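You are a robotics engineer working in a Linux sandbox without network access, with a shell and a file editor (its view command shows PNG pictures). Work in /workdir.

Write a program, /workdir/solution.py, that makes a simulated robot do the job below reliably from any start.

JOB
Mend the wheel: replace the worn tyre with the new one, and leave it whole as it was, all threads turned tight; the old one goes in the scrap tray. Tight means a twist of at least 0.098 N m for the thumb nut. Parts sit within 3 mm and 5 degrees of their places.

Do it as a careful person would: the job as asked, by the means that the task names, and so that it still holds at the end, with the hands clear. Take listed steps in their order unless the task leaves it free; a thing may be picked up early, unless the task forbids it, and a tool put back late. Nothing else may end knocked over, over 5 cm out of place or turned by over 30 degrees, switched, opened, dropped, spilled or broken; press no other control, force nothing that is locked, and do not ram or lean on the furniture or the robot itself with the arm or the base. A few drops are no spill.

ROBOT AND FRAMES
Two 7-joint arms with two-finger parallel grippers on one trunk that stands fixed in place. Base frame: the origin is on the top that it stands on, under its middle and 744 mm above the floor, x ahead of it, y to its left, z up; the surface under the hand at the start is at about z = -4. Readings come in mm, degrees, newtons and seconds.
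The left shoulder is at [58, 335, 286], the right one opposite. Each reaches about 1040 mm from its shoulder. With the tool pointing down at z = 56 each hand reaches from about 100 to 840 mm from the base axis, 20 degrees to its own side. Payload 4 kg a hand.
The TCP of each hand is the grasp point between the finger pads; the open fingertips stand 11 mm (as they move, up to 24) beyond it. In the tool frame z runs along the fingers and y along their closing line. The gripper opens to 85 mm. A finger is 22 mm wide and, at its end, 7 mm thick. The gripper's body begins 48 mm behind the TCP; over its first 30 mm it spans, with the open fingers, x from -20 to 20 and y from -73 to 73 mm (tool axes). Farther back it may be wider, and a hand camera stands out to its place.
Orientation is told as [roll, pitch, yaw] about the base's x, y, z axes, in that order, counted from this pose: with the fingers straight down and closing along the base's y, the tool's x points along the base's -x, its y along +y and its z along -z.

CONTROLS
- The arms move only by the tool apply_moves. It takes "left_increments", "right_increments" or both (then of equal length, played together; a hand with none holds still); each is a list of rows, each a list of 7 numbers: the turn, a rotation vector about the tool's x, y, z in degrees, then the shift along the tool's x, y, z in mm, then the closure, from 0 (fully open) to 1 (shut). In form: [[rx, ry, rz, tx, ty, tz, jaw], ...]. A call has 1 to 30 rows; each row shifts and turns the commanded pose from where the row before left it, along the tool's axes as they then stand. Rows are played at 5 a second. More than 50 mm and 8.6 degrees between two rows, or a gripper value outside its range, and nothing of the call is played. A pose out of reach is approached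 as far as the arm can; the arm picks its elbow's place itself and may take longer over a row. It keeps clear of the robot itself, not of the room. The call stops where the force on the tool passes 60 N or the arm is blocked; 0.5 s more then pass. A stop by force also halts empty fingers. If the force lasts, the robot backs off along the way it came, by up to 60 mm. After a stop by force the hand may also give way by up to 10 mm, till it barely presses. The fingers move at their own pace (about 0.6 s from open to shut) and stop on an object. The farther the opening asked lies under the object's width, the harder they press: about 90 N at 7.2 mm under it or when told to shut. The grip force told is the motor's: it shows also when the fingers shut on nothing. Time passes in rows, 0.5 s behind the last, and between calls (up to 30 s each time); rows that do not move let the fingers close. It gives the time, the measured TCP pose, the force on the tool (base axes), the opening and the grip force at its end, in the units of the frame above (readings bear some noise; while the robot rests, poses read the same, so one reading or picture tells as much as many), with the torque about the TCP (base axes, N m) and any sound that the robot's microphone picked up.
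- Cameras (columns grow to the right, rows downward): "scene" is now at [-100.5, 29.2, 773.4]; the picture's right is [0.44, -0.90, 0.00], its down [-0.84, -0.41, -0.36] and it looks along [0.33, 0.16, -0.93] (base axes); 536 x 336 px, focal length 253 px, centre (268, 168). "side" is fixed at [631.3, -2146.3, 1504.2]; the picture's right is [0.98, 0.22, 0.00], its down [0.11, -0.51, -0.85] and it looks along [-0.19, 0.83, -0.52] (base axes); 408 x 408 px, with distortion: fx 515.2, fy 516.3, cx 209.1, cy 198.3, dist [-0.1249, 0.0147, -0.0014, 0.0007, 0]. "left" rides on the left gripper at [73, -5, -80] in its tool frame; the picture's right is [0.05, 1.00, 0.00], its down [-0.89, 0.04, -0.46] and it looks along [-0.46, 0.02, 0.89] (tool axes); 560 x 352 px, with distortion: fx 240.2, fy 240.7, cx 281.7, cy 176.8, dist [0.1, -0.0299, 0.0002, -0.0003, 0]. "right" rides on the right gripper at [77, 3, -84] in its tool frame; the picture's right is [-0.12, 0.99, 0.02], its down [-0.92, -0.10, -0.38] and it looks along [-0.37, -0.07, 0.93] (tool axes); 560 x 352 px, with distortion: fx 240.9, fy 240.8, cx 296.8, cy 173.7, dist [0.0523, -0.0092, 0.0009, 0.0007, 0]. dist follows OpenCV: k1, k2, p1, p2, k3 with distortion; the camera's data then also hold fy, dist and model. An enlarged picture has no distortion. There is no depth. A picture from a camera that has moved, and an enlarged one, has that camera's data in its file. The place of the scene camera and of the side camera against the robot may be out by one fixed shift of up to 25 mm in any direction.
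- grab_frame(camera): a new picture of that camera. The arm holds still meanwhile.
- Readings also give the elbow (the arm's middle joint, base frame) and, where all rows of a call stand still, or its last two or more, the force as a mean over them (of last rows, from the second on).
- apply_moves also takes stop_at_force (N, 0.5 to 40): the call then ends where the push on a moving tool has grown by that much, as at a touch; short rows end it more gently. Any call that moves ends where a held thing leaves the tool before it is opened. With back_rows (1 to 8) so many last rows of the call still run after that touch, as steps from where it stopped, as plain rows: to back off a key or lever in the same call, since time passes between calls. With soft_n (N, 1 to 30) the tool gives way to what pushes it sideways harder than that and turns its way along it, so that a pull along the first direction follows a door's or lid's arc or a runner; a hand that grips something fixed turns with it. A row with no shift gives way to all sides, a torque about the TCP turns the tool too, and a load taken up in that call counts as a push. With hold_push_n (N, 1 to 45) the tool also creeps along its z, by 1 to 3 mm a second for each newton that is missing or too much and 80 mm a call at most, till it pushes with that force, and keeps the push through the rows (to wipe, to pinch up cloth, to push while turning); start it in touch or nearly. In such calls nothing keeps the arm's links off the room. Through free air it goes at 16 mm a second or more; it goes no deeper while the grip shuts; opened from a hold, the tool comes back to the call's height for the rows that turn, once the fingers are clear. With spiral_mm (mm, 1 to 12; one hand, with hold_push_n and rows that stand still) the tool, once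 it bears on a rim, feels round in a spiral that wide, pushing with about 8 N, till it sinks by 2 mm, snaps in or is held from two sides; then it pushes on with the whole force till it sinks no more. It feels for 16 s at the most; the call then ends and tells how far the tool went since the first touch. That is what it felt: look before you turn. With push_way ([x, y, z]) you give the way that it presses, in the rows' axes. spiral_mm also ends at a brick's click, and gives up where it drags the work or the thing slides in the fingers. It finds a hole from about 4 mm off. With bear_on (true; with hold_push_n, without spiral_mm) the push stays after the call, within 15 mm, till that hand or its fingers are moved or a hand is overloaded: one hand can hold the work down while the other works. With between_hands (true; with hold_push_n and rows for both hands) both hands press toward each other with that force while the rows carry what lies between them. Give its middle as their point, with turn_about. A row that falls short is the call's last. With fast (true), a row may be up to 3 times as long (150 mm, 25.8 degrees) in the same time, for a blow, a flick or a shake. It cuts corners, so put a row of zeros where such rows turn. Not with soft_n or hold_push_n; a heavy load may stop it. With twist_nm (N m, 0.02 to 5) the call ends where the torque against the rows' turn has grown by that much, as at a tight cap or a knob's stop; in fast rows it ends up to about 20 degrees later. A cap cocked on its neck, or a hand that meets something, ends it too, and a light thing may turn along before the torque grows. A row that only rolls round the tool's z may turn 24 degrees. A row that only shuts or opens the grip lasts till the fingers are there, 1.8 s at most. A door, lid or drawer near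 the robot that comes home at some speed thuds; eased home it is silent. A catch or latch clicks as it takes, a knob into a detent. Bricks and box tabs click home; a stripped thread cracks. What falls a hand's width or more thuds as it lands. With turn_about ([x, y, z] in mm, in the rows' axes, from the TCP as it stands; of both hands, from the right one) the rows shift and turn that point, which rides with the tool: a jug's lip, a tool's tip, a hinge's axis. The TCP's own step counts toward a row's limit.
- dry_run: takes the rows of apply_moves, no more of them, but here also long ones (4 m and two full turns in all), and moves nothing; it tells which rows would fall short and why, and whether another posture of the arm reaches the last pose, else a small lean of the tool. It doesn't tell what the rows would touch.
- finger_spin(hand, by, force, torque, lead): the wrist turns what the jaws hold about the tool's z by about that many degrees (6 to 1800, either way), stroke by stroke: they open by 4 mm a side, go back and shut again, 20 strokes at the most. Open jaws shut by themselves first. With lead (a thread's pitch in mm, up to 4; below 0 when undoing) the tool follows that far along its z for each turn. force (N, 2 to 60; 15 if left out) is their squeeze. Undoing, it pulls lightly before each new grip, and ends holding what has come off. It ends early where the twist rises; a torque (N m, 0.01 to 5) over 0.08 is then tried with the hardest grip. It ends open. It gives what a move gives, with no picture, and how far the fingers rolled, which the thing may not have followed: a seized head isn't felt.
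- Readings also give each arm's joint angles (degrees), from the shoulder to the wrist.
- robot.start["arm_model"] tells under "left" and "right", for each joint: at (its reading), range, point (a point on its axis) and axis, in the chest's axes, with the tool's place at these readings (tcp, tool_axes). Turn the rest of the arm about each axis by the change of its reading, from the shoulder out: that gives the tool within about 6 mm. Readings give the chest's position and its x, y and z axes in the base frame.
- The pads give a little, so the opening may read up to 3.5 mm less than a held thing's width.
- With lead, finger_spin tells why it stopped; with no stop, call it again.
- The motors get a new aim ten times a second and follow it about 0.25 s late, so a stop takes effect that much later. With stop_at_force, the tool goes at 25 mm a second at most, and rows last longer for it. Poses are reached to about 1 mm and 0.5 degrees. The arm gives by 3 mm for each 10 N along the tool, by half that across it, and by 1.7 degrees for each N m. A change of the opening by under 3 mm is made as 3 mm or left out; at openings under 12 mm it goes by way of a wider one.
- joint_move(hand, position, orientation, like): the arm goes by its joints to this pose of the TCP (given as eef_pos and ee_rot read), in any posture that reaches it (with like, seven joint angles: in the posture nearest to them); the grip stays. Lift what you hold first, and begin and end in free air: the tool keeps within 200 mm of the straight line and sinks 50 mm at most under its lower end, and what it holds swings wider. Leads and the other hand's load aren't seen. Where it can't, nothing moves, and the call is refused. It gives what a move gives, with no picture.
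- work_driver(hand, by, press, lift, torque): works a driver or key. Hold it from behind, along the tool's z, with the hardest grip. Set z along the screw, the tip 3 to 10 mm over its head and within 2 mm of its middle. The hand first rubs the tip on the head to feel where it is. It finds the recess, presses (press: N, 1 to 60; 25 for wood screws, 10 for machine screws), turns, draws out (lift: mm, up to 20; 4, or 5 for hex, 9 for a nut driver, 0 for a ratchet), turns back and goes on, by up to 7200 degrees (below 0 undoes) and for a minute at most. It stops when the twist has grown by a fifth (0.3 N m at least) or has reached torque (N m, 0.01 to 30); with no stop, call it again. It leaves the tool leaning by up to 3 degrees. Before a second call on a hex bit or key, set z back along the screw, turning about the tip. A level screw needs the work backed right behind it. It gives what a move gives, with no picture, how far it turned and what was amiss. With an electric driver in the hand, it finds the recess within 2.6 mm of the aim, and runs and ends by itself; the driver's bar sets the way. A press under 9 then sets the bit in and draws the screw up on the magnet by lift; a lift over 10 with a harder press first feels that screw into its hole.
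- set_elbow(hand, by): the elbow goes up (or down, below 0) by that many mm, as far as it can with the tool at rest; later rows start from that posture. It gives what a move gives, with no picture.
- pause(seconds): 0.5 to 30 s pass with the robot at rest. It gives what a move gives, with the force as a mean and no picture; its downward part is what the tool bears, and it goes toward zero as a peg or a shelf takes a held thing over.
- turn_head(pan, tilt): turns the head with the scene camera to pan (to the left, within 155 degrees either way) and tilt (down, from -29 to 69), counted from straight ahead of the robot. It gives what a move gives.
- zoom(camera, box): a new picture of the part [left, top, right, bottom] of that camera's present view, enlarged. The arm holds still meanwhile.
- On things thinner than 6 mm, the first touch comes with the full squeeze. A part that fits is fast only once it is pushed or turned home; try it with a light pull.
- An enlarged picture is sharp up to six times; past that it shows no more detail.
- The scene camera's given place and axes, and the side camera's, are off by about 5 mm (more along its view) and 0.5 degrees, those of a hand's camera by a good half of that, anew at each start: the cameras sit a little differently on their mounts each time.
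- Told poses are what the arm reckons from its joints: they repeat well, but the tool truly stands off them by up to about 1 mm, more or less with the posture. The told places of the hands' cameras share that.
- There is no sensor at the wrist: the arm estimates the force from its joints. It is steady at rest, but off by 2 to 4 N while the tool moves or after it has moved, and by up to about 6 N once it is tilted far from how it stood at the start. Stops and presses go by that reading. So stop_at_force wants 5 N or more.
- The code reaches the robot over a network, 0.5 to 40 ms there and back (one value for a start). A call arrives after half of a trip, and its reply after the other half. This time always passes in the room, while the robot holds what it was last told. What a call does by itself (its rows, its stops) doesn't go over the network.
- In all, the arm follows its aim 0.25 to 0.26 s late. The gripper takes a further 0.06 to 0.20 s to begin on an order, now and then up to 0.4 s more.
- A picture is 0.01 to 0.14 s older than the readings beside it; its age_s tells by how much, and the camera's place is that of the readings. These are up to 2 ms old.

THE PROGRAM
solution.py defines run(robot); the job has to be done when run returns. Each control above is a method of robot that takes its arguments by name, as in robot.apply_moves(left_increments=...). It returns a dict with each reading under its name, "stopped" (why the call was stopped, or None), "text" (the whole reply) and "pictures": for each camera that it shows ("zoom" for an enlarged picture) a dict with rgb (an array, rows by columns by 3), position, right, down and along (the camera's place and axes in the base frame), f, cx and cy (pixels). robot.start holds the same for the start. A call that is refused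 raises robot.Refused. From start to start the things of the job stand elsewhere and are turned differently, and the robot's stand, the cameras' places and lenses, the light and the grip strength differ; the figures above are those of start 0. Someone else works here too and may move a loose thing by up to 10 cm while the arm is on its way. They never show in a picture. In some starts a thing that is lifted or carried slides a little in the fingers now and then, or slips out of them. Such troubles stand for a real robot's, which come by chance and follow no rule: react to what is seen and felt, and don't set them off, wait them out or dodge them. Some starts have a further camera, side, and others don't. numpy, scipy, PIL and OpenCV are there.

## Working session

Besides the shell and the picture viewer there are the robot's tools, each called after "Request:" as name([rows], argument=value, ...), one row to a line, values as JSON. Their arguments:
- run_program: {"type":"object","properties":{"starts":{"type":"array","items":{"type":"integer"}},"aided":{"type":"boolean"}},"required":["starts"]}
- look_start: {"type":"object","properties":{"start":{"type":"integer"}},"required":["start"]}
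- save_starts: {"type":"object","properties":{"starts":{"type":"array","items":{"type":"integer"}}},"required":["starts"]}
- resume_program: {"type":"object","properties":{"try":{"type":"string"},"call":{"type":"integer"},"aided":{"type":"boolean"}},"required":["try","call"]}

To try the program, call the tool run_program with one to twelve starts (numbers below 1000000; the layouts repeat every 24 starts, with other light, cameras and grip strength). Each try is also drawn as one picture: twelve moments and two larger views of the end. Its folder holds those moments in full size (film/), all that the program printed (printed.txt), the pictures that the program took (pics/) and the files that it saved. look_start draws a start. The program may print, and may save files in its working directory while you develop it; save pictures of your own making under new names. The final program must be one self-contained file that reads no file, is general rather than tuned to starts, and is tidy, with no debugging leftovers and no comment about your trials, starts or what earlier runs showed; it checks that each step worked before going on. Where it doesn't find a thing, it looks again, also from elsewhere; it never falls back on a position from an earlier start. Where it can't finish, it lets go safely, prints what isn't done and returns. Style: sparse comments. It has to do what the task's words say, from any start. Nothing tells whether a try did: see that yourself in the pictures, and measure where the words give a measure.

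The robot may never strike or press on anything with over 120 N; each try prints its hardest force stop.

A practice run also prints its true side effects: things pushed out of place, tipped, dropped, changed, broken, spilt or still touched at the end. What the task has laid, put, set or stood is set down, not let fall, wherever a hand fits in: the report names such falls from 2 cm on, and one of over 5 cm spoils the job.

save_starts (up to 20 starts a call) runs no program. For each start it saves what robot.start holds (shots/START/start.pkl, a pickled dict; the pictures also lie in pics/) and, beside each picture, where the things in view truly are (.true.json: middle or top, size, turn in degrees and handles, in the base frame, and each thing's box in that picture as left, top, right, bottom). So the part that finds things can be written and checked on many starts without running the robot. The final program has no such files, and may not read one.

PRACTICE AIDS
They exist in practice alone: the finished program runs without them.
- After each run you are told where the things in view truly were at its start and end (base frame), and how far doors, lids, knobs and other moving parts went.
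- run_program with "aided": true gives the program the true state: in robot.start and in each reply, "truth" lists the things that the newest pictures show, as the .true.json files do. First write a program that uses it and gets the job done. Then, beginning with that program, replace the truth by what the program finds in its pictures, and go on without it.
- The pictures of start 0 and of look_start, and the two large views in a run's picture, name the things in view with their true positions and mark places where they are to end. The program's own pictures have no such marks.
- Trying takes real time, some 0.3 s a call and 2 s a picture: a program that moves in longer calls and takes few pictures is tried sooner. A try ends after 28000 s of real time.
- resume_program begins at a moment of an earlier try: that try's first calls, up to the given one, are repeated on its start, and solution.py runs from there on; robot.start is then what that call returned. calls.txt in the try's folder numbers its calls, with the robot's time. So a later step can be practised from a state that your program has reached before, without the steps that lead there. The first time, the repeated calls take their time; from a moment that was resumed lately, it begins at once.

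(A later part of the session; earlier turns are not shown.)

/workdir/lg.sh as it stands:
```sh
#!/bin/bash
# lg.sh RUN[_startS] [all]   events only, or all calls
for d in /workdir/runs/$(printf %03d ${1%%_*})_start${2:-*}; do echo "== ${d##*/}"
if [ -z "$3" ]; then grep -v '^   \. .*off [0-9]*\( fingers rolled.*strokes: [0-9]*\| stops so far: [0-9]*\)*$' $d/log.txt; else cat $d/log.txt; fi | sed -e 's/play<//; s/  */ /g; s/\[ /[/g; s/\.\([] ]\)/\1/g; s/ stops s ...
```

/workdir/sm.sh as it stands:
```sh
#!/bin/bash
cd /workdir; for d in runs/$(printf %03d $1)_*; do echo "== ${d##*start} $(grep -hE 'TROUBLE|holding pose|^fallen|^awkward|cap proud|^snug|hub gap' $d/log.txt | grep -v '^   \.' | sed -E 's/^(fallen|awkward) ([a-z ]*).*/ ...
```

```bash
cd /workdir && ./sm.sh 44; ./lg.sh 44 3001 | tail -50
```

```text
== 2026 !rim slipped out of the fingers;gap 1.36;snug True 0.3 -134.0 59.8;cap proud -0.04 snap; 63.1 71.36 63.09  pop snap 
== 2028 gap 0.96;!rim slipped out of the fingers;fallen;snug True 0.1 150.0 67.6;cap proud -0.11 snap; 63.1 70.01 62.89  pop thud snap 
== 2029 gap 1.01;snug True 1.0 170.0 41.2;cap proud 0.15 snap; 63.1 69.88 62.79  pop snap 
== 2033 gap 0.19;holding pose 12.86 [ 39.1 -189.4 67.9] 20.0 -7.0;gap 1.17;snug True 0.1 61.0 62.7;cap proud 0.08 snap; 63.1 69.98 61.48  pop snap 
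== 3000 gap 0.91;snug True 2.8 17.0 55.4;cap proud -0.06 snap; 63.1 70.57 61.62  pop snap 
== 3001 !right arm found no way to its work; 63.1  pop thud 
route right [-53 272 56 -23 0] [-59 292 56 -15 0] [-59 292 43 -15 0]
  421 r 669.9 call<raise_elbow<drive [-53.1 272.3 56.1] -23 F [-1.3 -1 -0.3] op 23.7 54.0 right OOR: row 1
  422 r 670.6 move [-53.1 272.3 56.2] -23 F [-1.2 -1.2 -0.3] op 23.7 54.2 right OOR: row 1 (row 1: the arm would meet the other arm; short by 20.0 mm and 8.0 degrees)
route right [-53 272 56 -23 0] [-59 292 56 -15 0] [-59 292 43 -15 0]
  423 r 671.5 call<raise_elbow<drive [-53.1 272.3 56.2] -23 F [-1.2 -1.1 -0.3] op 23.7 54.0 right OOR: row 1
  424 r 672.2 move [-53.1 272.3 56.2] -23 F [-1.4 -1.1 -0.4] op 23.7 53.8 right OOR: row 1 (row 1: the arm would meet the other arm; short by 20.0 mm and 8.0 degrees)
TROUBLE the right arm found no way to its work
route right [-53 272 56 -23 0] [-59 292 56 -15 0] [-59 292 43 -15 0]
  429 r 675.6 call<raise_elbow<drive [-53.1 272.3 56.2] -23 F [-1.3 -1.2 -0.4] op 23.7 53.5 right OOR: row 1
  430 r 676.3 move [-53.1 272.3 56.2] -23 F [-1.4 -1 -0.5] op 23.7 54.0 right OOR: row 1 (row 1: the arm would meet the other arm; short by 20.0 mm and 8.0 degrees)
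route right [-53 272 56 -23 0] [-59 292 56 -15 0] [-59 292 43 -15 0]
  431 r 677.1 call<raise_elbow<drive [-53.1 272.3 56.2] -23 F [-1.3 -1.2 -0.5] op 23.7 53.8 right OOR: row 1
  432 r 677.8 move [-53.1 272.3 56.2] -23 F [-1.3 -1.2 -0.4] op 23.7 53.8 right OOR: row 1 (row 1: the arm would meet the other arm; short by 20.0 mm and 8.0 degrees)
route right [-53 272 56 -23 0] [-59 292 56 -15 0] [-59 292 43 -15 0]
  433 r 678.6 call<raise_elbow<drive [-53.1 272.3 56.2] -23 F [-1.3 -1.1 -0.4] op 23.7 53.8 right OOR: row 1
  434 r 679.4 move [-53.1 272.3 56.2] -23 F [-1.3 -1.1 -0.3] op 23.7 54.0 right OOR: row 1 (row 1: the arm would meet the other arm; short by 20.0 mm and 8.0 degrees)
route right [-53 272 56 -23 0] [-59 292 56 -15 0] [-59 292 43 -15 0]
  439 r 682.8 call<raise_elbow<drive [-53.1 272.3 56.2] -23 F [-1.3 -1 -0.4] op 23.7 54.1 right OOR: row 1
  440 r 683.5 move [-53.1 272.3 56.2] -23 F [-1.3 -1.2 -0.3] op 23.7 53.9 right OOR: row 1 (row 1: the arm would meet the other arm; short by 20.0 mm and 8.0 degrees)
route right [-53 272 56 -23 0] [-59 292 56 -15 0] [-59 292 43 -15 0]
  441 r 684.3 call<raise_elbow<drive [-53.1 272.3 56.2] -23 F [-1.5 -1.1 -0.3] op 23.7 53.9 right OOR: row 1
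  442 r 685.0 move [-53.1 272.3 56.2] -23 F [-1.4 -1 -0.3] op 23.7 53.8 right OOR: row 1 (row 1: the arm would meet the other arm; short by 20.0 mm and 8.0 degrees)
route right [-53 272 56 -23 0] [-59 292 56 -15 0] [-59 292 43 -15 0]
  443 r 685.9 call<raise_elbow<drive [-53.1 272.3 56.2] -23 F [-1.3 -1 -0.4] op 23.7 53.9 right OOR: row 1
  444 r 686.6 move [-53.1 272.3 56.2] -23 F [-1.4 -1 -0.4] op 23.7 53.9 right OOR: row 1 (row 1: the arm would meet the other arm; short by 20.0 mm and 8.0 degrees)
  447 r 694.0 jaws<release [-53.4 272.4 95.8] -23 F [-1.3 0.4 -3 ] op 35.6 0.0 heard: thud
route right [-48 212 335 -18 0] [456 -124 335 -162 0] [434 -264 335 -170 0]
  449 r 696.7 move [-51.8 252.3 195.1] -21 F [-2.5 -1.2 -0.9] op 35.6 0.2 right OOR: row 3 (row 3: the arm would meet the other arm; short by 12.0 mm and 0.0 degrees)
route right [-20 184 195 -18 0] [456 -208 233 -162 0] [434 -264 335 -170 0]
  451 r 702.0 move [-52 252.4 194.8] -21 F [-0.8 -0.4 -1 ] op 35.6 0.0 right OOR: row 1 (row 1: the arm would meet the other arm; short by 38.0 mm and 2.0 degrees)
route right [-20 184 195 -18 0] [456 -208 233 -162 0] [434 -264 335 -170 0]
  452 r 703.5 move [-52 252.4 194.8] -21 F [-1 -0.4 -0.9] op 35.6 0.0 right OOR: row 1 (row 1: the arm would meet the other arm; short by 38.0 mm and 2.0 degrees)
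route right [-20 184 195 -18 0] [456 -208 233 -126 0] [434 -264 335 -125 0]
  453 r 704.9 move [-52 252.4 194.8] -21 F [-0.8 -0.4 -0.8] op 35.6 0.0 right OOR: row 1 (row 1: the arm would meet the other arm; short by 38.0 mm and 2.0 degrees)
route right [-20 184 195 -18 0] [456 -208 233 -126 0] [434 -264 335 -125 0]
  454 r 706.4 move [-52 252.4 194.8] -21 F [-0.9 -0.4 -0.9] op 35.6 0.5 right OOR: row 1 (row 1: the arm would meet the other arm; short by 38.0 mm and 2.0 degrees)
route right [-20 184 195 -18 0] [456 -208 233 -126 0] [434 -264 335 -125 0]
  455 r 707.8 move [-52 252.4 194.8] -21 F [-0.7 -0.5 -0.7] op 35.6 0.0 right OOR: row 1 (row 1: the arm would meet the other arm; short by 38.0 mm and 2.0 degrees)
route right [-20 184 195 -18 0] [456 -208 195 -90 0] [434 -396 335 -100 0]
  456 r 709.3 move [-52 252.4 194.8] -21 F [-0.8 -0.4 -0.6] op 35.6 0.3 right OOR: row 1 (row 1: the arm would meet the other arm; short by 38.0 mm and 2.0 degrees)
route right [-20 184 195 -18 0] [456 -208 195 -90 0] [434 -396 335 -100 0]
  457 r 710.8 move [-52 252.4 194.8] -21 F [-0.8 -0.5 -0.8] op 35.6 0.4 right OOR: row 1 (row 1: the arm would meet the other arm; short by 38.0 mm and 2.0 degrees)
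route right [-20 184 195 -18 0] [456 -208 195 -90 0] [434 -396 335 -100 0]
  458 r 712.3 move [-52 252.4 194.8] -21 F [-0.8 -0.4 -0.7] op 35.6 0.2 right OOR: row 1 (row 1: the arm would meet the other arm; short by 38.0 mm and 2.0 degrees)
route right [-20 184 195 -18 0] [456 -208 195 -90 0] [440 -330 335 -90 0]
  459 r 713.8 move [-52 252.4 194.8] -21 F [-0.9 -0.3 -0.9] op 35.6 0.1 right OOR: row 1 (row 1: the arm would meet the other arm; short by 38.0 mm and 2.0 degrees)
route right [-20 184 195 -18 0] [456 -208 195 -90 0] [440 -330 335 -90 0]
  460 r 715.2 move [-52 252.4 194.8] -21 F [-0.8 -0.3 -0.8] op 35.6 0.8 right OOR: row 1 (row 1: the arm would meet the other arm; short by 38.0 mm and 2.0 degrees)
route right [-20 184 195 -18 0] [456 -208 195 -90 0] [440 -330 335 -90 0]
  461 r 716.6 move [-52 252.4 194.8] -21 F [-0.8 -0.4 -0.9] op 35.6 0.1 right OOR: row 1 (row 1: the arm would meet the other arm; short by 38.0 mm and 2.0 degrees)
```

View /workdir/runs/044_start3001/film.png

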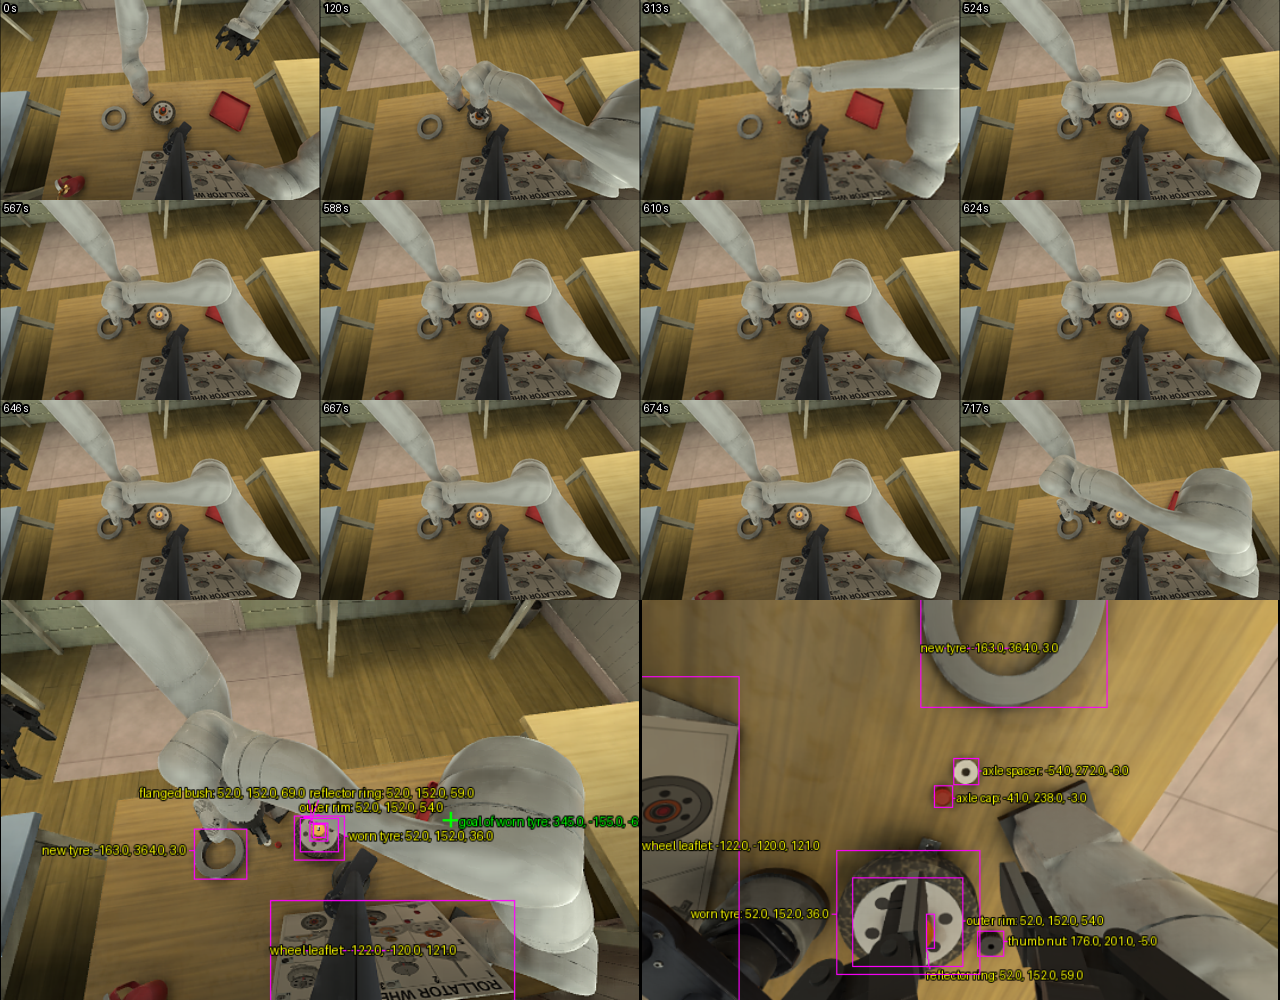

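```bash
cd /workdir && cat src/60_scene.py
```

```text
class Thing:
    def __init__(self, name, kind, mounted=False):
        self.name, self.kind, self.mounted = name, kind, mounted
        self.shape, self.pose = Shape(kind, USUAL_SCALE), None
        self.grip = 55.0 if kind == "cap" else 36.0
        self.last_yaw, self.fallen, self.misses = None, False, []

    def body(self, margin=0.0):
        if self.kind == "tray":
            half = TRAY_HALF * self.shape.scale + margin
            corners = [(x, y, z) for x in (-half, half) for y in (-half, half) for z in (0, self.shape.height)]
            return Block(self.pose.place(np.array(corners)), [*heading(yaw_of(self.pose.axes) + np.arange(8) * 45.0), UP])
        return Drum(self.pose.at, self.shape.radius + margin, self.pose.at[2] + self.shape.height)


class Scene:
    """What is known of the bench and the things on it, and how the arms get about there."""

    def __init__(self, robot):
        self.robot = robot
        self.arms = [Arm(robot, side) for side in SHOULDERS]
        self.resting = set()
        self.cap, self.nut = Thing("axle cap", "cap", True), Thing("thumb nut", "nut", True)
        self.spacer, self.rim = Thing("spacer", "spacer", True), Thing("outer rim", "rim", True)
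        self.worn, self.new = Thing("worn tyre", "tyre", True), Thing("new tyre", "tyre")
        self.tray = Thing("scrap tray", "tray")
        self.things = [self.cap, self.nut, self.spacer, self.rim, self.worn, self.new, self.tray]
        self.hub = self.bench = self.wall = self.wheel_view = None
        self.scale, self.dots = USUAL_SCALE, None
        self.head_error = np.zeros(3)
        self.overviews, self.fixtures = [], []

    def on_axle(self, height):
        return self.hub + height * self.scale * UP

    def loose(self, but=()):
        return [thing for thing in self.things if thing.pose is not None and not thing.mounted and thing not in but
                and all(arm.load is not thing.shape for arm in self.arms)]

    def wheel_bodies(self, margin=0.0):
        top = 90 if self.cap.mounted else AXLE_TIP
        return [Drum(self.hub, radius * self.scale + margin, self.on_axle(height)[2]) for radius, height in ((77, 30), (27, top))]

    def solids(self, but):
        """The exact bulk of the axle, the inner rim and every part but one."""
        solids = [Drum(self.hub, 3.5, self.on_axle(AXLE_TIP)[2]), Drum(self.hub, 48.2 * self.scale, self.on_axle(HUB_TOP)[2]),
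                  Drum(self.hub, 56.7 * self.scale, self.hub[2])]
        return solids + [Drum(thing.pose.at, outer, thing.pose.at[2] + top, inner)
                         for thing in self.things if thing is not but for inner, outer, _, top in thing.shape.solids]

    def ground(self, but, near, reach):
        """A function for the height of whatever would bear a falling thing near a point."""
        cells = grid(at_height(near, self.bench.z), reach + 100, 2.0)
        heights = self.bench.z + TRAY_FLOOR * (self.tray.body().distance(cells) < 0)
        heights[abs(self.tray.body().distance(cells) + 2) < 2] = self.bench.z + self.tray.shape.height
        for solid in self.solids(but):
            heights = np.where(solid.distance(cells) < 0, np.maximum(heights, solid.top), heights)
        return lambda points: heights[tuple(np.clip((points - cells[0, 0])[..., :2].T / 2 + 0.5, 0, len(cells) - 1).astype(int))].T

    def space(self, arm, ignore=(), balls=None, wheel=True, other=True):
        bench = self.bench
        tall = MAST + HEAD + [self.wall] + [body for a in self.arms if a is not arm and other for body in a.bodies()]
        ends = [Block([normal * (offset + 150)], [-normal]) for normal, offset in zip(bench.normals[2:], bench.offsets[2:])]
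        low = [thing.body() for thing in self.loose(ignore)] + (self.wheel_bodies() if wheel else [])
        return Space(arm.side, arm.balls() if balls is None else balls, tall + COLUMNS + ends + self.fixtures + low, tall)

    def head_view(self, picture=None):
        view = View(picture or self.robot.grab_frame(camera="scene")["pictures"]["scene"])
        view.eye = view.eye + self.head_error
        for body in MAST + COLUMNS + self.arms[0].bodies() + self.arms[1].bodies():
            view.hide(body.corners)
        return view

    def face(self, point):
        self.robot.turn_head(pan=float(np.clip(bearing(point - (-160, 0, 0)), -150, 150)), tilt=67)
        return self.head_view()

    def look_round(self):
        return [self.face(1000 * heading(pan)) for pan in (-105.0, 105.0, 0.0)]

    def hand_view(self, arm, around=None):
        """A picture from the hand in which the robot and its load are blanked."""
        view = arm.look(around)
        for body in MAST + COLUMNS:
            view.hide(body.corners)
        if arm.load is not None:
            for *centre, radius in load_balls(arm.load, arm.grasp):
                view.hide((centre + 1.3 * radius * BALL) @ view.tool.T + view.tcp)
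        return self.bench.tint(view)

    def survey(self):
        """Finds the wheel, the bench and what stands on it with the head."""
        self.overviews = [self.head_view(self.robot.start["pictures"]["scene"])] + self.look_round()
        wheels = [(find_wheel(view), view) for view in self.overviews]
        wheel, view = max(wheels, key=lambda entry: entry[0].support if entry[0] else 0)
        if wheel is None or wheel.support < 0.1:
            raise Stuck("the wheel was not found")
        self.hub = wheel.at
        self.bench = Bench(view, self.hub)
        self.wheel_view = self.head_view(enlarge(self.robot, "scene", self.face(self.hub), self.on_axle(30) + 95 * BALL))
        self.chart()

    def chart(self):
        """Maps the bench from the overviews."""
        self.bench.trace([self.bench.tint(view) for view in self.overviews])
        for view in self.overviews:
            self.bench.tint(view)
        self.fixtures = []
        for thing in (self.new, self.tray):
            self.spot(thing, self.overviews, self.hub, 800)
        known = self.wheel_bodies(15) + [thing.body(15) for thing in self.loose()]
        blocks, self.wall = self.bench.fixtures(self.overviews, known)
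        self.fixtures = blocks[:1] + [block for block in blocks[1:] if all(
            length((block.corners.mean(0) - thing.pose.at)[:2]) > thing.shape.radius + 100 for thing in self.loose())]
        log("chart", self.hub, self.bench.offsets - self.bench.normals @ self.hub, [b.corners.mean(0)[:2].round() for b in self.fixtures])  # dev

    def plausible(self, thing, pose):
        if self.bench.margin(pose.at) < 0.4 * thing.shape.radius:
            return False
        rivals = [other.body() for other in self.loose([thing]) if other.kind == thing.kind]
        return all(body.distance(pose.at + UP) > 0.4 * thing.shape.radius - 10
                   for body in rivals + MAST + COLUMNS + [Drum(self.hub, 45, 60)] + self.fixtures[:1])

    def spot(self, thing, views, near, reach):
        """Looks for a thing on the bench in pictures and tells whether it was there; a wide search has to be surer."""
        near, least = at_height(near, self.bench.z), 0.75 if reach > 200 else 0.4
        poses = [pose for view in views for pose in find(view, thing.shape, near, reach)
                 if pose.support > least and self.plausible(thing, pose)]
        if poses:
            pose = max(poses, key=lambda pose: pose.support)
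            keeps_turn = thing.pose is not None and thing is not self.tray
            thing.pose = Pose(at_height(pose.at, near[2]), thing.pose.axes if keeps_turn else pose.axes, pose.support)
        log("spot", thing.name, *([thing.pose.at, thing.pose.support, off(thing)] if poses else ["none"]))  # dev
        return bool(poses)

    def spot_fallen(self, thing, arm, near, reach):
        """Like spot, for a thing that may lie tilted or on top of others, with the hand's camera."""
        shape, ground, view = thing.shape, self.ground(thing, near, 1.5 * reach), self.hand_view(arm)
        others = [other.pose.at for other in self.things if other is not thing and abs(other.shape.radius - shape.radius) < 8]
        poses = [pose for pose in find_fallen(view, shape, at_height(near, self.bench.z), reach, ground)
                 if self.bench.margin(pose.at) > 0 and all(length(pose.at - at) > min(shape.radius, 18) for at in others)
                 and all(body.distance(pose.at) > 15 - shape.radius for body in self.fixtures)]
        dump("fallen_" + thing.name, view=view, shape=thing.shape.__dict__, seen=poses, near=near, truth=dict(_truth), scene=[(t.name, t.pose.at, t.pose.axes, t.mounted) for t in self.things])  # dev
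        best, least = None, 0.72 if shape.small else 0.5
        for pose in poses[:4]:
            view = self.hand_view(arm, surroundings(shape, pose, 15))
            seen = lodge(view, shape, pose, ground)
            log("fallen", thing.name, pose.at, pose.support, seen.at, seen.support, off(thing, seen))  # dev
            keep("lodge", view, thing, pose, seen)  # dev
            merit = seen.support - 0.05 * sum(length(seen.at - at) < 15 for at in thing.misses)
            if merit > least:
                best, least = seen, merit
        if best:
            thing.pose = Pose(best.at, best.axes @ turn(yaw_of(thing.pose.axes) * UP))
            thing.fallen = (best.tilt() > 3 or abs(best.at[2] - self.bench.z) > 2
                            or any(other.body().distance(best.at + UP) < 0 for other in self.loose([thing])))
        return best is not None

    def make_out(self, thing, arm, near, reach):
        """Looks for a thing from where the hand is; tells whether it was there."""
        if not thing.fallen and self.spot(thing, [self.hand_view(arm)], near, reach):
            return True
        return thing.pose is not None and thing is not self.tray and self.spot_fallen(thing, arm, near, 0.7 * reach)

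    def travel(self, arm, tcp, yaw, lean=0.0, ignore=()):
        """Takes the hand to a pose, clear of everything known."""
        for other in self.arms:
            if other is not arm and other not in self.resting:
                self.rest(other)
        self.resting.discard(arm)
        self.drive(arm, tcp, yaw, lean, ignore)

    def drive(self, arm, tcp, yaw, lean, ignore=()):
        for attempt in range(3):
            space = self.space(arm, ignore)
            if arm.load is None and space.gaps(arm.aim, arm.aim_axes)[1:].min() > (10 if attempt else 45):
                arm.repose()
            space.excuse(arm.aim, arm.aim_axes)
            space.excuse(tcp, pointing_down(yaw, lean))
            heights, begin = (arm.aim[2], tcp[2]), yaw_of(arm.aim_axes)
            hang = (space.balls[:, 3] - space.balls[:, :3] @ arm.aim_axes[2]).max()
            levels = [max(heights), min(heights)] + [self.bench.z + hang + over for over in (80, 145, 220, 325)]
            levels = sorted((z for z in levels if z >= max(min(heights), self.bench.z + hang + 15)),
                            key=lambda z: round(abs(z - heights[0]) + abs(z - heights[1])))
            route = space.route((*arm.aim, begin, round(arm.lean())), (*tcp, yaw, lean), levels)
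            log("route", arm.side, *(route[1:].round() if route is not None else ["none", tcp, yaw, lean]))  # dev
            if route is None:
                break
            for before, state in zip(route, route[1:]):
                if not arm.sweep(state[:3], *state[3:], before[3]):
                    break
                arm.raise_elbow()
            else:
                return
        raise Missed(f"the {arm.side} arm found no way to its work")

    def unfold(self, arm):
        """Gets a hand from wherever it starts into the open, with its wrist well inside its range."""
        tcp = at_height(arm.aim, max(arm.aim[2], self.bench.z + 345))
        arm.move(tcp - self.wall.normals[0] * min(self.wall.distance(tcp) - 135, 0))
        begin = yaw_of(arm.aim_axes)
        surplus = arm.joints[6] - np.clip(arm.joints[6], -90, 90)
        if abs(arm.joints[2]) > 40 or abs(posture(arm.side, arm.tcp, arm.axes)[0][6]) > 150:
            arm.sweep(arm.aim, begin + 1.3 * surplus * np.sign(SHOULDERS[arm.side][1]), 0, begin)
            arm.raise_elbow()
            arm.repose()

    def rest(self, arm):
        """Parks a hand high over its own end of the bench."""
        shoulder = SHOULDERS[arm.side]
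        states = np.array([(*(shoulder + radius * heading(swing))[:2], swing + 180 + roll)
                           for swing in np.arange(-150.0, 151, 10) for radius in (380, 420) for roll in (-90, -45, 0, 45, 90)])
        z = self.bench.z + 345
        places = np.column_stack([states[:, :2], np.full(len(states), z)])
        merit = (3 * np.minimum(self.space(arm).room(places, pointing_down(states[:, 2])), 28)
                 + 0.25 * np.minimum(places[:, 1] * np.sign(shoulder[1]), 680)
                 + 0.3 * np.minimum(self.bench.margin(places), 100) - 0.03 * length(places - arm.aim)
                 - 0.1 * abs(wrap(states[:, 2] + 180 - bearing(places - shoulder))))
        for best in np.argsort(-merit)[:24:6]:
            with suppress(Stuck):
                self.drive(arm, places[best], states[best, 2], 0.0)
                self.resting.add(arm)
                return
        raise Stuck(f"the {arm.side} arm found no place to wait")

    def viewpoint(self, arm, point, height, unlike=(), leans=(0.0, -20.0)):
        """A tool pose (TCP, yaw, lean) from which the hand's camera sees a point well, or None."""
        places = np.repeat(grid(point + height * UP, 150, 25).reshape(-1, 3), 24, 0)
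        yaws = np.resize(yaw_of(arm.aim_axes) + np.arange(-180.0, 180, 15), len(places))
        space = self.space(arm, other=False)
        for lean in leans:
            axes = pointing_down(yaws, lean)
            eyes = places + axes @ arm.mount.at
            rays = (point - eyes) / length(point - eyes)[:, None]
            askew = np.degrees(np.arccos(np.sum(rays * (axes @ [-0.31, 0, 0.95]), 1)))
            sight = point + (eyes - point)[:, None] * np.linspace(0.2, 0.9, 5)[:, None]
            room = space.room(places, axes)
            cost = askew + 0.06 * abs(yaws - yaw_of(arm.aim_axes)) - 0.5 * np.minimum(room, 30)
            cost += sum(0.5 * np.maximum(110 - abs(wrap(yaws - yaw)), 0) for yaw in unlike)
            usable = (room > 12) & (askew < 24) & (np.min([body.distance(sight).min(1) for body in MAST + COLUMNS], 0) > 5)
            if usable.any():
                best = np.argmin(np.where(usable, cost, np.inf))
                return places[best], yaws[best], lean
        return None

    def visit(self, arm, point, height, **options):
        """Goes to look at a point; tells whether the arm could."""
        pose = self.viewpoint(arm, point, height, **options)
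        if pose is not None:
            self.travel(arm, *pose)
        return pose is not None

    def search(self, thing):
        """Looks for a thing all over the bench, first with the head and then with the hands."""
        if self.spot(thing, [self.bench.tint(view) for view in self.look_round()], self.hub, 800):
            return
        last = self.hub if thing.pose is None else thing.pose.at
        points = grid(at_height(last, self.bench.z), 880, 220).reshape(-1, 3)
        points = points[self.bench.margin(points) > 0]
        for arm in sorted(self.arms, key=lambda arm: length(SHOULDERS[arm.side] - last)):
            covered = np.zeros(len(points), bool)
            for k in np.argsort(length(points - last)):
                covered[k] = self.visit(arm, points[k], 240)
                if covered[k] and self.make_out(thing, arm, points[k], 260):
                    return
            points = points[~covered]
        raise Stuck(f"the {thing.name} was not found")

    def measure_wheel(self, arm):
        """Looks at the wheel from several sides; gives each view with the edges found in it."""
        sightings = []
        for height in (190, 125, 150, 110):
            unlike = [yaw_of(view.tool) for view, *_ in sightings[-2:]]
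            if not self.visit(arm, self.on_axle(30), height, unlike=unlike, leans=(0.0,)):
                continue
            view = arm.look(self.on_axle(30) + 85 * heading(np.arange(0.0, 360, 30)) if sightings else None)
            wheel = find_wheel(view)
            if wheel is None or length((wheel.at - self.hub)[:2]) > 60:
                continue
            plain = Shape("wheel", self.scale)
            wheel = fit(view, plain, wheel, freedoms(4, 4, 7))
            dots = dot_phase(view, wheel, plain) if self.dots is None else self.dots
            wheel = fit(view, Shape("wheel", self.scale, dots), wheel, freedoms(3, 3, 5, about_z=3))
            log("wheel", wheel.at, wheel.support, dots, yaw_of(wheel.axes))  # dev
            if wheel.support > 0.5:
                self.hub, self.dots = wheel.at, dots + yaw_of(wheel.axes)
                points, pixels, normals, _ = outline(view, Shape("wheel", self.scale, self.dots), Pose(self.hub))
                offsets, found = nearest_edges(view, pixels, normals, 2.5)
                sightings.append((view, points[found] / self.scale, (pixels + offsets[:, None] * normals)[found], normals[found]))
        if len(sightings) < 3:
            raise Stuck("the wheel could not be measured")
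        return sightings

    def adjust(self, arm, sightings, felt):
        """Fits the camera's seat and the wheel's place and size to the edges seen and the heights felt."""
        def misfit(state):
            arm.mount_error, self.hub, self.scale = state[:6], state[6:9], state[9]
            errors = [state[:6] / [3, 3, 3, 0.2, 0.2, 0.2], [5 * (self.on_axle(height)[2] - z) for height, z in felt.items()]]
            for (view, points, pixels, normals), stray in zip(sightings, state[10:].reshape(-1, 4)):
                arm.remount(view)
                spots = self.hub + stray[:3] + self.scale * points @ turn(stray[3] * UP)
                errors += [stray[:3] / 0.4, np.sum((view.project(spots) - pixels) * normals, 1)]
            return np.hstack(errors)

        state = np.array([*arm.mount_error, *self.hub, self.scale] + [0.0] * 4 * len(sightings))
        state = least_squares(misfit, least_squares(misfit, state).x, loss="soft_l1", f_scale=0.7).x
        log("adjust", state[:9], round(state[9] * 1000), np.median(abs(misfit(state))), *felt.values())  # dev
        if np.median(abs(misfit(state))) > 1.5 or not 0.8 < self.scale < 1.15:
            raise Stuck("the views of the wheel don't agree")
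        self.bench.lay_out(self.on_axle(BENCH)[2])
        for thing in self.things:
            thing.shape = Shape(thing.kind, self.scale, self.dots if thing is self.rim else None)
            if thing.mounted:
                thing.pose = Pose(self.on_axle(SEATS[thing.kind]))
            elif thing.pose is not None:
                thing.pose.at[2] = self.bench.z

    def align_head(self):
        """Corrects the head's camera by the measured wheel."""
        view = self.wheel_view
        wheel = fit(view, Shape("wheel", self.scale, self.dots), find_wheel(view) or Pose(self.bench.middle),
                    freedoms(3, 3, 14, axes=view.axes))
        self.head_error = self.hub - wheel.at
        log("head error", self.head_error, wheel.support)  # dev
        for view in self.overviews[:4]:
            view.eye = view.eye + self.head_error
```

```bash
cd /workdir && ./lg.sh 44 3001 | grep -n -m1 "meet the other"; Q='s/xxx//' W=260 ./lg.sh 44 3001 all | awk '/STEP take off the spacer/{f=1} f' | head -50; Q='s/xxx//' W=260 ./lg.sh 44 3001 all | grep -E '^ *\.? *44[3-9] '
```

```text
58:  200 r 511.4 move [-53.2 272.5 55.9] -23 F [-1.3 -0.9 -0.5] op 23.7 53.6 right OOR: row 8 (row 8: the arm would meet the other arm; short by 21.0 mm and 7.0 degrees)
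STEP take off the spacer call 184 real 465
hold spacer right 0.0 [0 0 25.1] True
  185 r 493.0 jaws<pick [175.9 200.6 44 ] -142 F [-2.6 -0.3 -2.4] op 43.9 0.5 q [74 48 -5 84 5 48 -44] off 22
route right [176 201 138 -142 0] [52 152 138 -157 0] [52 152 138 -157 0]
  186 r 494.1 move [175.7 200.7 139.1] -142 F [-0.8 0.1 -0.5] op 43.9 0.3 q [74 40 -6 80 4 60 -43] off 22
  187 r 495.4 move [52.4 150.8 137.9] -157 F [-1.4 0.3 -0.4] op 43.9 0.0 q [89 33 -2 94 2 53 -70] off 13
examine spacer [-0.2 0 0 ] 0.81 ERR[0.2 -0.1 -0.4] tilt 0.0/0
  189 r 496.2 move<pick [51.8 151.8 138.1] -157 F [-1.6 0.1 -0.5] op 43.9 0.0 q [89 33 -3 94 2 53 -70] off 13
  190 r 498.3 move<probe [52.3 151.8 101.5] -157 F [-1.5 0 1 ] op 43.9 0.0 q [90 37 -1 96 1 48 -69] off 9
  191 r 499.0 move<settle [52.1 152 101.6] -158 F [-1.9 0.2 0.7] op 43.9 0.0 q [90 37 -1 96 1 47 -69] off 8
  192 r 500.1 jaws<clasp [52.1 152 101.6] -158 F [-1.9 0.1 1.2] op 23.7 19.3 q [90 37 -1 96 1 47 -69] off 8
  193 r 501.1 jaws<clasp [52.1 152 101.6] -158 F [-1.8 0.2 1.2] op 23.7 54.3 q [90 37 -1 96 1 47 -69] off 8
  194 r 503.2 move<probe [52.3 151.8 138.7] -158 F [-0.9 0.2 -0.8] op 23.7 54.2 q [90 33 -1 94 1 53 -69] off 9
route right [-20 156 138 -72 0] [-59 292 43 -15 0]
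  199 r 509.3 move [-19.4 156.4 138.8] -72 F [0.6 0.1 -0.3] op 23.7 53.8 q [84 37 -24 91 17 56 -6] off 72
  200 r 511.4 move [-53.2 272.5 55.9] -23 F [-1.3 -0.9 -0.5] op 23.7 53.6 q [86 59 -32 66 31 63 38] off 99 right OOR: row 8 (row 8: the arm would meet the other arm; short by 21.0 mm and 7.0 degrees)
route right [-53 272 56 -23 0] [-59 292 56 -15 0] [-59 292 43 -15 0]
  201 r 512.3 call<raise_elbow<drive [-53.1 272.3 56.3] -23 F [-1.3 -0.8 -0.4] op 23.7 54.1 q [86 59 -32 66 31 63 38] off 98 right OOR: row 1
  202 r 513.0 move [-53.1 272.3 56.2] -23 F [-1.4 -0.9 -0.3] op 23.7 54.4 q [86 59 -32 66 31 63 38] off 99 right OOR: row 1 (row 1: the arm would meet the other arm; short by 20.0 mm and 8.0 degrees)
route right [-53 272 56 -23 0] [-59 292 56 -15 0] [-59 292 43 -15 0]
  203 r 513.8 call<raise_elbow<drive [-53.1 272.3 56.2] -23 F [-1.4 -0.9 -0.5] op 23.7 54.1 q [86 59 -32 66 31 63 38] off 99 right OOR: row 1
  204 r 514.5 move [-53.1 272.3 56.2] -23 F [-1.4 -1 -0.4] op 23.7 54.2 q [86 59 -32 66 31 63 38] off 99 right OOR: row 1 (row 1: the arm would meet the other arm; short by 20.0 mm and 8.0 degrees)
TROUBLE the right arm found no way to its work
route right [-53 272 56 -23 0] [-59 292 56 -15 0] [-59 292 43 -15 0]
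  209 r 517.9 call<raise_elbow<drive [-53.1 272.3 56.2] -23 F [-1.2 -0.9 -0.3] op 23.7 54.3 q [86 59 -32 66 31 63 38] off 99 right OOR: row 1
  210 r 518.6 move [-53.1 272.3 56.2] -23 F [-1.3 -1 -0.5] op 23.7 54.2 q [86 59 -32 66 31 63 38] off 99 right OOR: row 1 (row 1: the arm would meet the other arm; short by 20.0 mm and 8.0 degrees)
route right [-53 272 56 -23 0] [-59 292 56 -15 0] [-59 292 43 -15 0]
  211 r 519.4 call<raise_elbow<drive [-53.1 272.3 56.2] -23 F [-1.5 -1 -0.3] op 23.7 54.1 q [86 59 -32 66 31 63 38] off 99 right OOR: row 1
  212 r 520.1 move [-53.1 272.3 56.2] -23 F [-1.2 -1.2 -0.3] op 23.7 54.3 q [86 59 -32 66 31 63 38] off 99 right OOR: row 1 (row 1: the arm would meet the other arm; short by 20.0 mm and 8.0 degrees)
route right [-53 272 56 -23 0] [-59 292 56 -15 0] [-59 292 43 -15 0]
  213 r 520.9 call<raise_elbow<drive [-53.1 272.3 56.2] -23 F [-1.3 -1 -0.3] op 23.7 53.7 q [86 59 -32 66 31 63 38] off 99 right OOR: row 1
  214 r 521.6 move [-53.1 272.3 56.2] -23 F [-1.4 -0.9 -0.4] op 23.7 54.2 q [86 59 -32 66 31 63 38] off 99 right OOR: row 1 (row 1: the arm would meet the other arm; short by 20.0 mm and 8.0 degrees)
route right [-53 272 56 -23 0] [-59 292 56 -15 0] [-59 292 43 -15 0]
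  219 r 525.0 call<raise_elbow<drive [-53.1 272.3 56.2] -23 F [-1.2 -1 -0.4] op 23.7 54.0 q [86 59 -32 66 31 63 38] off 99 right OOR: row 1
  220 r 525.7 move [-53.1 272.3 56.2] -23 F [-1.5 -1 -0.3] op 23.7 53.6 q [86 59 -32 66 31 63 38] off 99 right OOR: row 1 (row 1: the arm would meet the other arm; short by 20.0 mm and 8.0 degrees)
route right [-53 272 56 -23 0] [-59 292 56 -15 0] [-59 292 43 -15 0]
  221 r 526.5 call<raise_elbow<drive [-53.1 272.3 56.2] -23 F [-1.4 -1 -0.3] op 23.7 53.5 q [86 59 -32 66 31 63 38] off 99 right OOR: row 1
  222 r 527.2 move [-53.1 272.3 56.2] -23 F [-1.4 -0.8 -0.4] op 23.7 53.9 q [86 59 -32 66 31 63 38] off 99 right OOR: row 1 (row 1: the arm would meet the other arm; short by 20.0 mm and 8.0 degrees)
route right [-53 272 56 -23 0] [-59 292 56 -15 0] [-59 292 43 -15 0]
  223 r 528.1 call<raise_elbow<drive [-53.1 272.3 56.2] -23 F [-1.4 -1 -0.5] op 23.7 53.9 q [86 59 -32 66 31 63 38] off 99 right OOR: row 1
  224 r 528.8 move [-53.1 272.3 56.2] -23 F [-1.4 -0.9 -0.4] op 23.7 54.4 q [86 59 -32 66 31 63 38] off 99 right OOR: row 1 (row 1: the arm would meet the other arm; short by 20.0 mm and 8.0 degrees)
TROUBLE the right arm found no way to its work
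route right [-53 272 56 -23 0] [-59 292 56 -15 0] [-59 292 43 -15 0]
  229 r 532.2 call<raise_elbow<drive [-53.1 272.3 56.2] -23 F [-1.4 -1.1 -0.3] op 23.7 54.2 q [86 59 -32 66 31 63 38] off 99 right OOR: row 1
  230 r 532.9 move [-53.1 272.3 56.2] -23 F [-1.3 -1 -0.3] op 23.7 54.1 q [86 59 -32 66 31 63 38] off 99 right OOR: row 1 (row 1: the arm would meet the other arm; short by 20.0 mm and 8.0 degrees)
route right [-53 272 56 -23 0] [-59 292 56 -15 0] [-59 292 43 -15 0]
  231 r 533.7 call<raise_elbow<drive [-53.1 272.3 56.2] -23 F [-1.4 -1 -0.3] op 23.7 54.7 q [86 59 -32 66 31 63 38] off 99 right OOR: row 1
  232 r 534.4 move [-53.1 272.3 56.2] -23 F [-1.3 -1 -0.3] op 23.7 54.5 q [86 59 -32 66 31 63 38] off 99 right OOR: row 1 (row 1: the arm would meet the other arm; short by 20.0 mm and 8.0 degrees)
route right [-53 272 56 -23 0] [-59 292 56 -15 0] [-59 292 43 -15 0]
  233 r 535.2 call<raise_elbow<drive [-53.1 272.3 56.2] -23 F [-1.3 -0.9 -0.3] op 23.7 54.2 q [86 59 -32 66 31 63 38] off 99 right OOR: row 1
  443 r 685.9 call<raise_elbow<drive [-53.1 272.3 56.2] -23 F [-1.3 -1 -0.4] op 23.7 53.9 q [86 59 -32 66 31 63 38] off 99 right OOR: row 1
  444 r 686.6 move [-53.1 272.3 56.2] -23 F [-1.4 -1 -0.4] op 23.7 53.9 q [86 59 -32 66 31 63 38] off 99 right OOR: row 1 (row 1: the arm would meet the other arm; short by 20.0 mm and 8.0 degrees)
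  445 r 692.2 move<probe [-52.6 272.7 50.2] -23 F [-1.7 -0.1 -0.3] op 23.7 54.0 q [75 74 -70 65 66 79 22] off 213
  446 r 693.1 move<let_go [-53.3 272.4 95.9] -23 F [-1.2 0.3 -2.9] op 23.7 53.8 q [76 70 -70 63 63 83 24] off 205
  447 r 694.0 jaws<release [-53.4 272.4 95.8] -23 F [-1.3 0.4 -3 ] op 35.6 0.0 q [76 70 -70 63 63 83 24] off 204 heard: thud
  448 r 694.7 move<let_go [-53.2 272.6 101.7] -23 F [-1 -0.1 -2.7] op 35.6 0.2 q [76 69 -71 63 62 84 24] off 203
  449 r 696.7 move [-51.8 252.3 195.1] -21 F [-2.5 -1.2 -0.9] op 35.6 0.2 q [75 62 -75 60 58 92 26] off 199 right OOR: row 3 (row 3: the arm would meet the other arm; short by 12.0 mm and 0.0 degrees)
```

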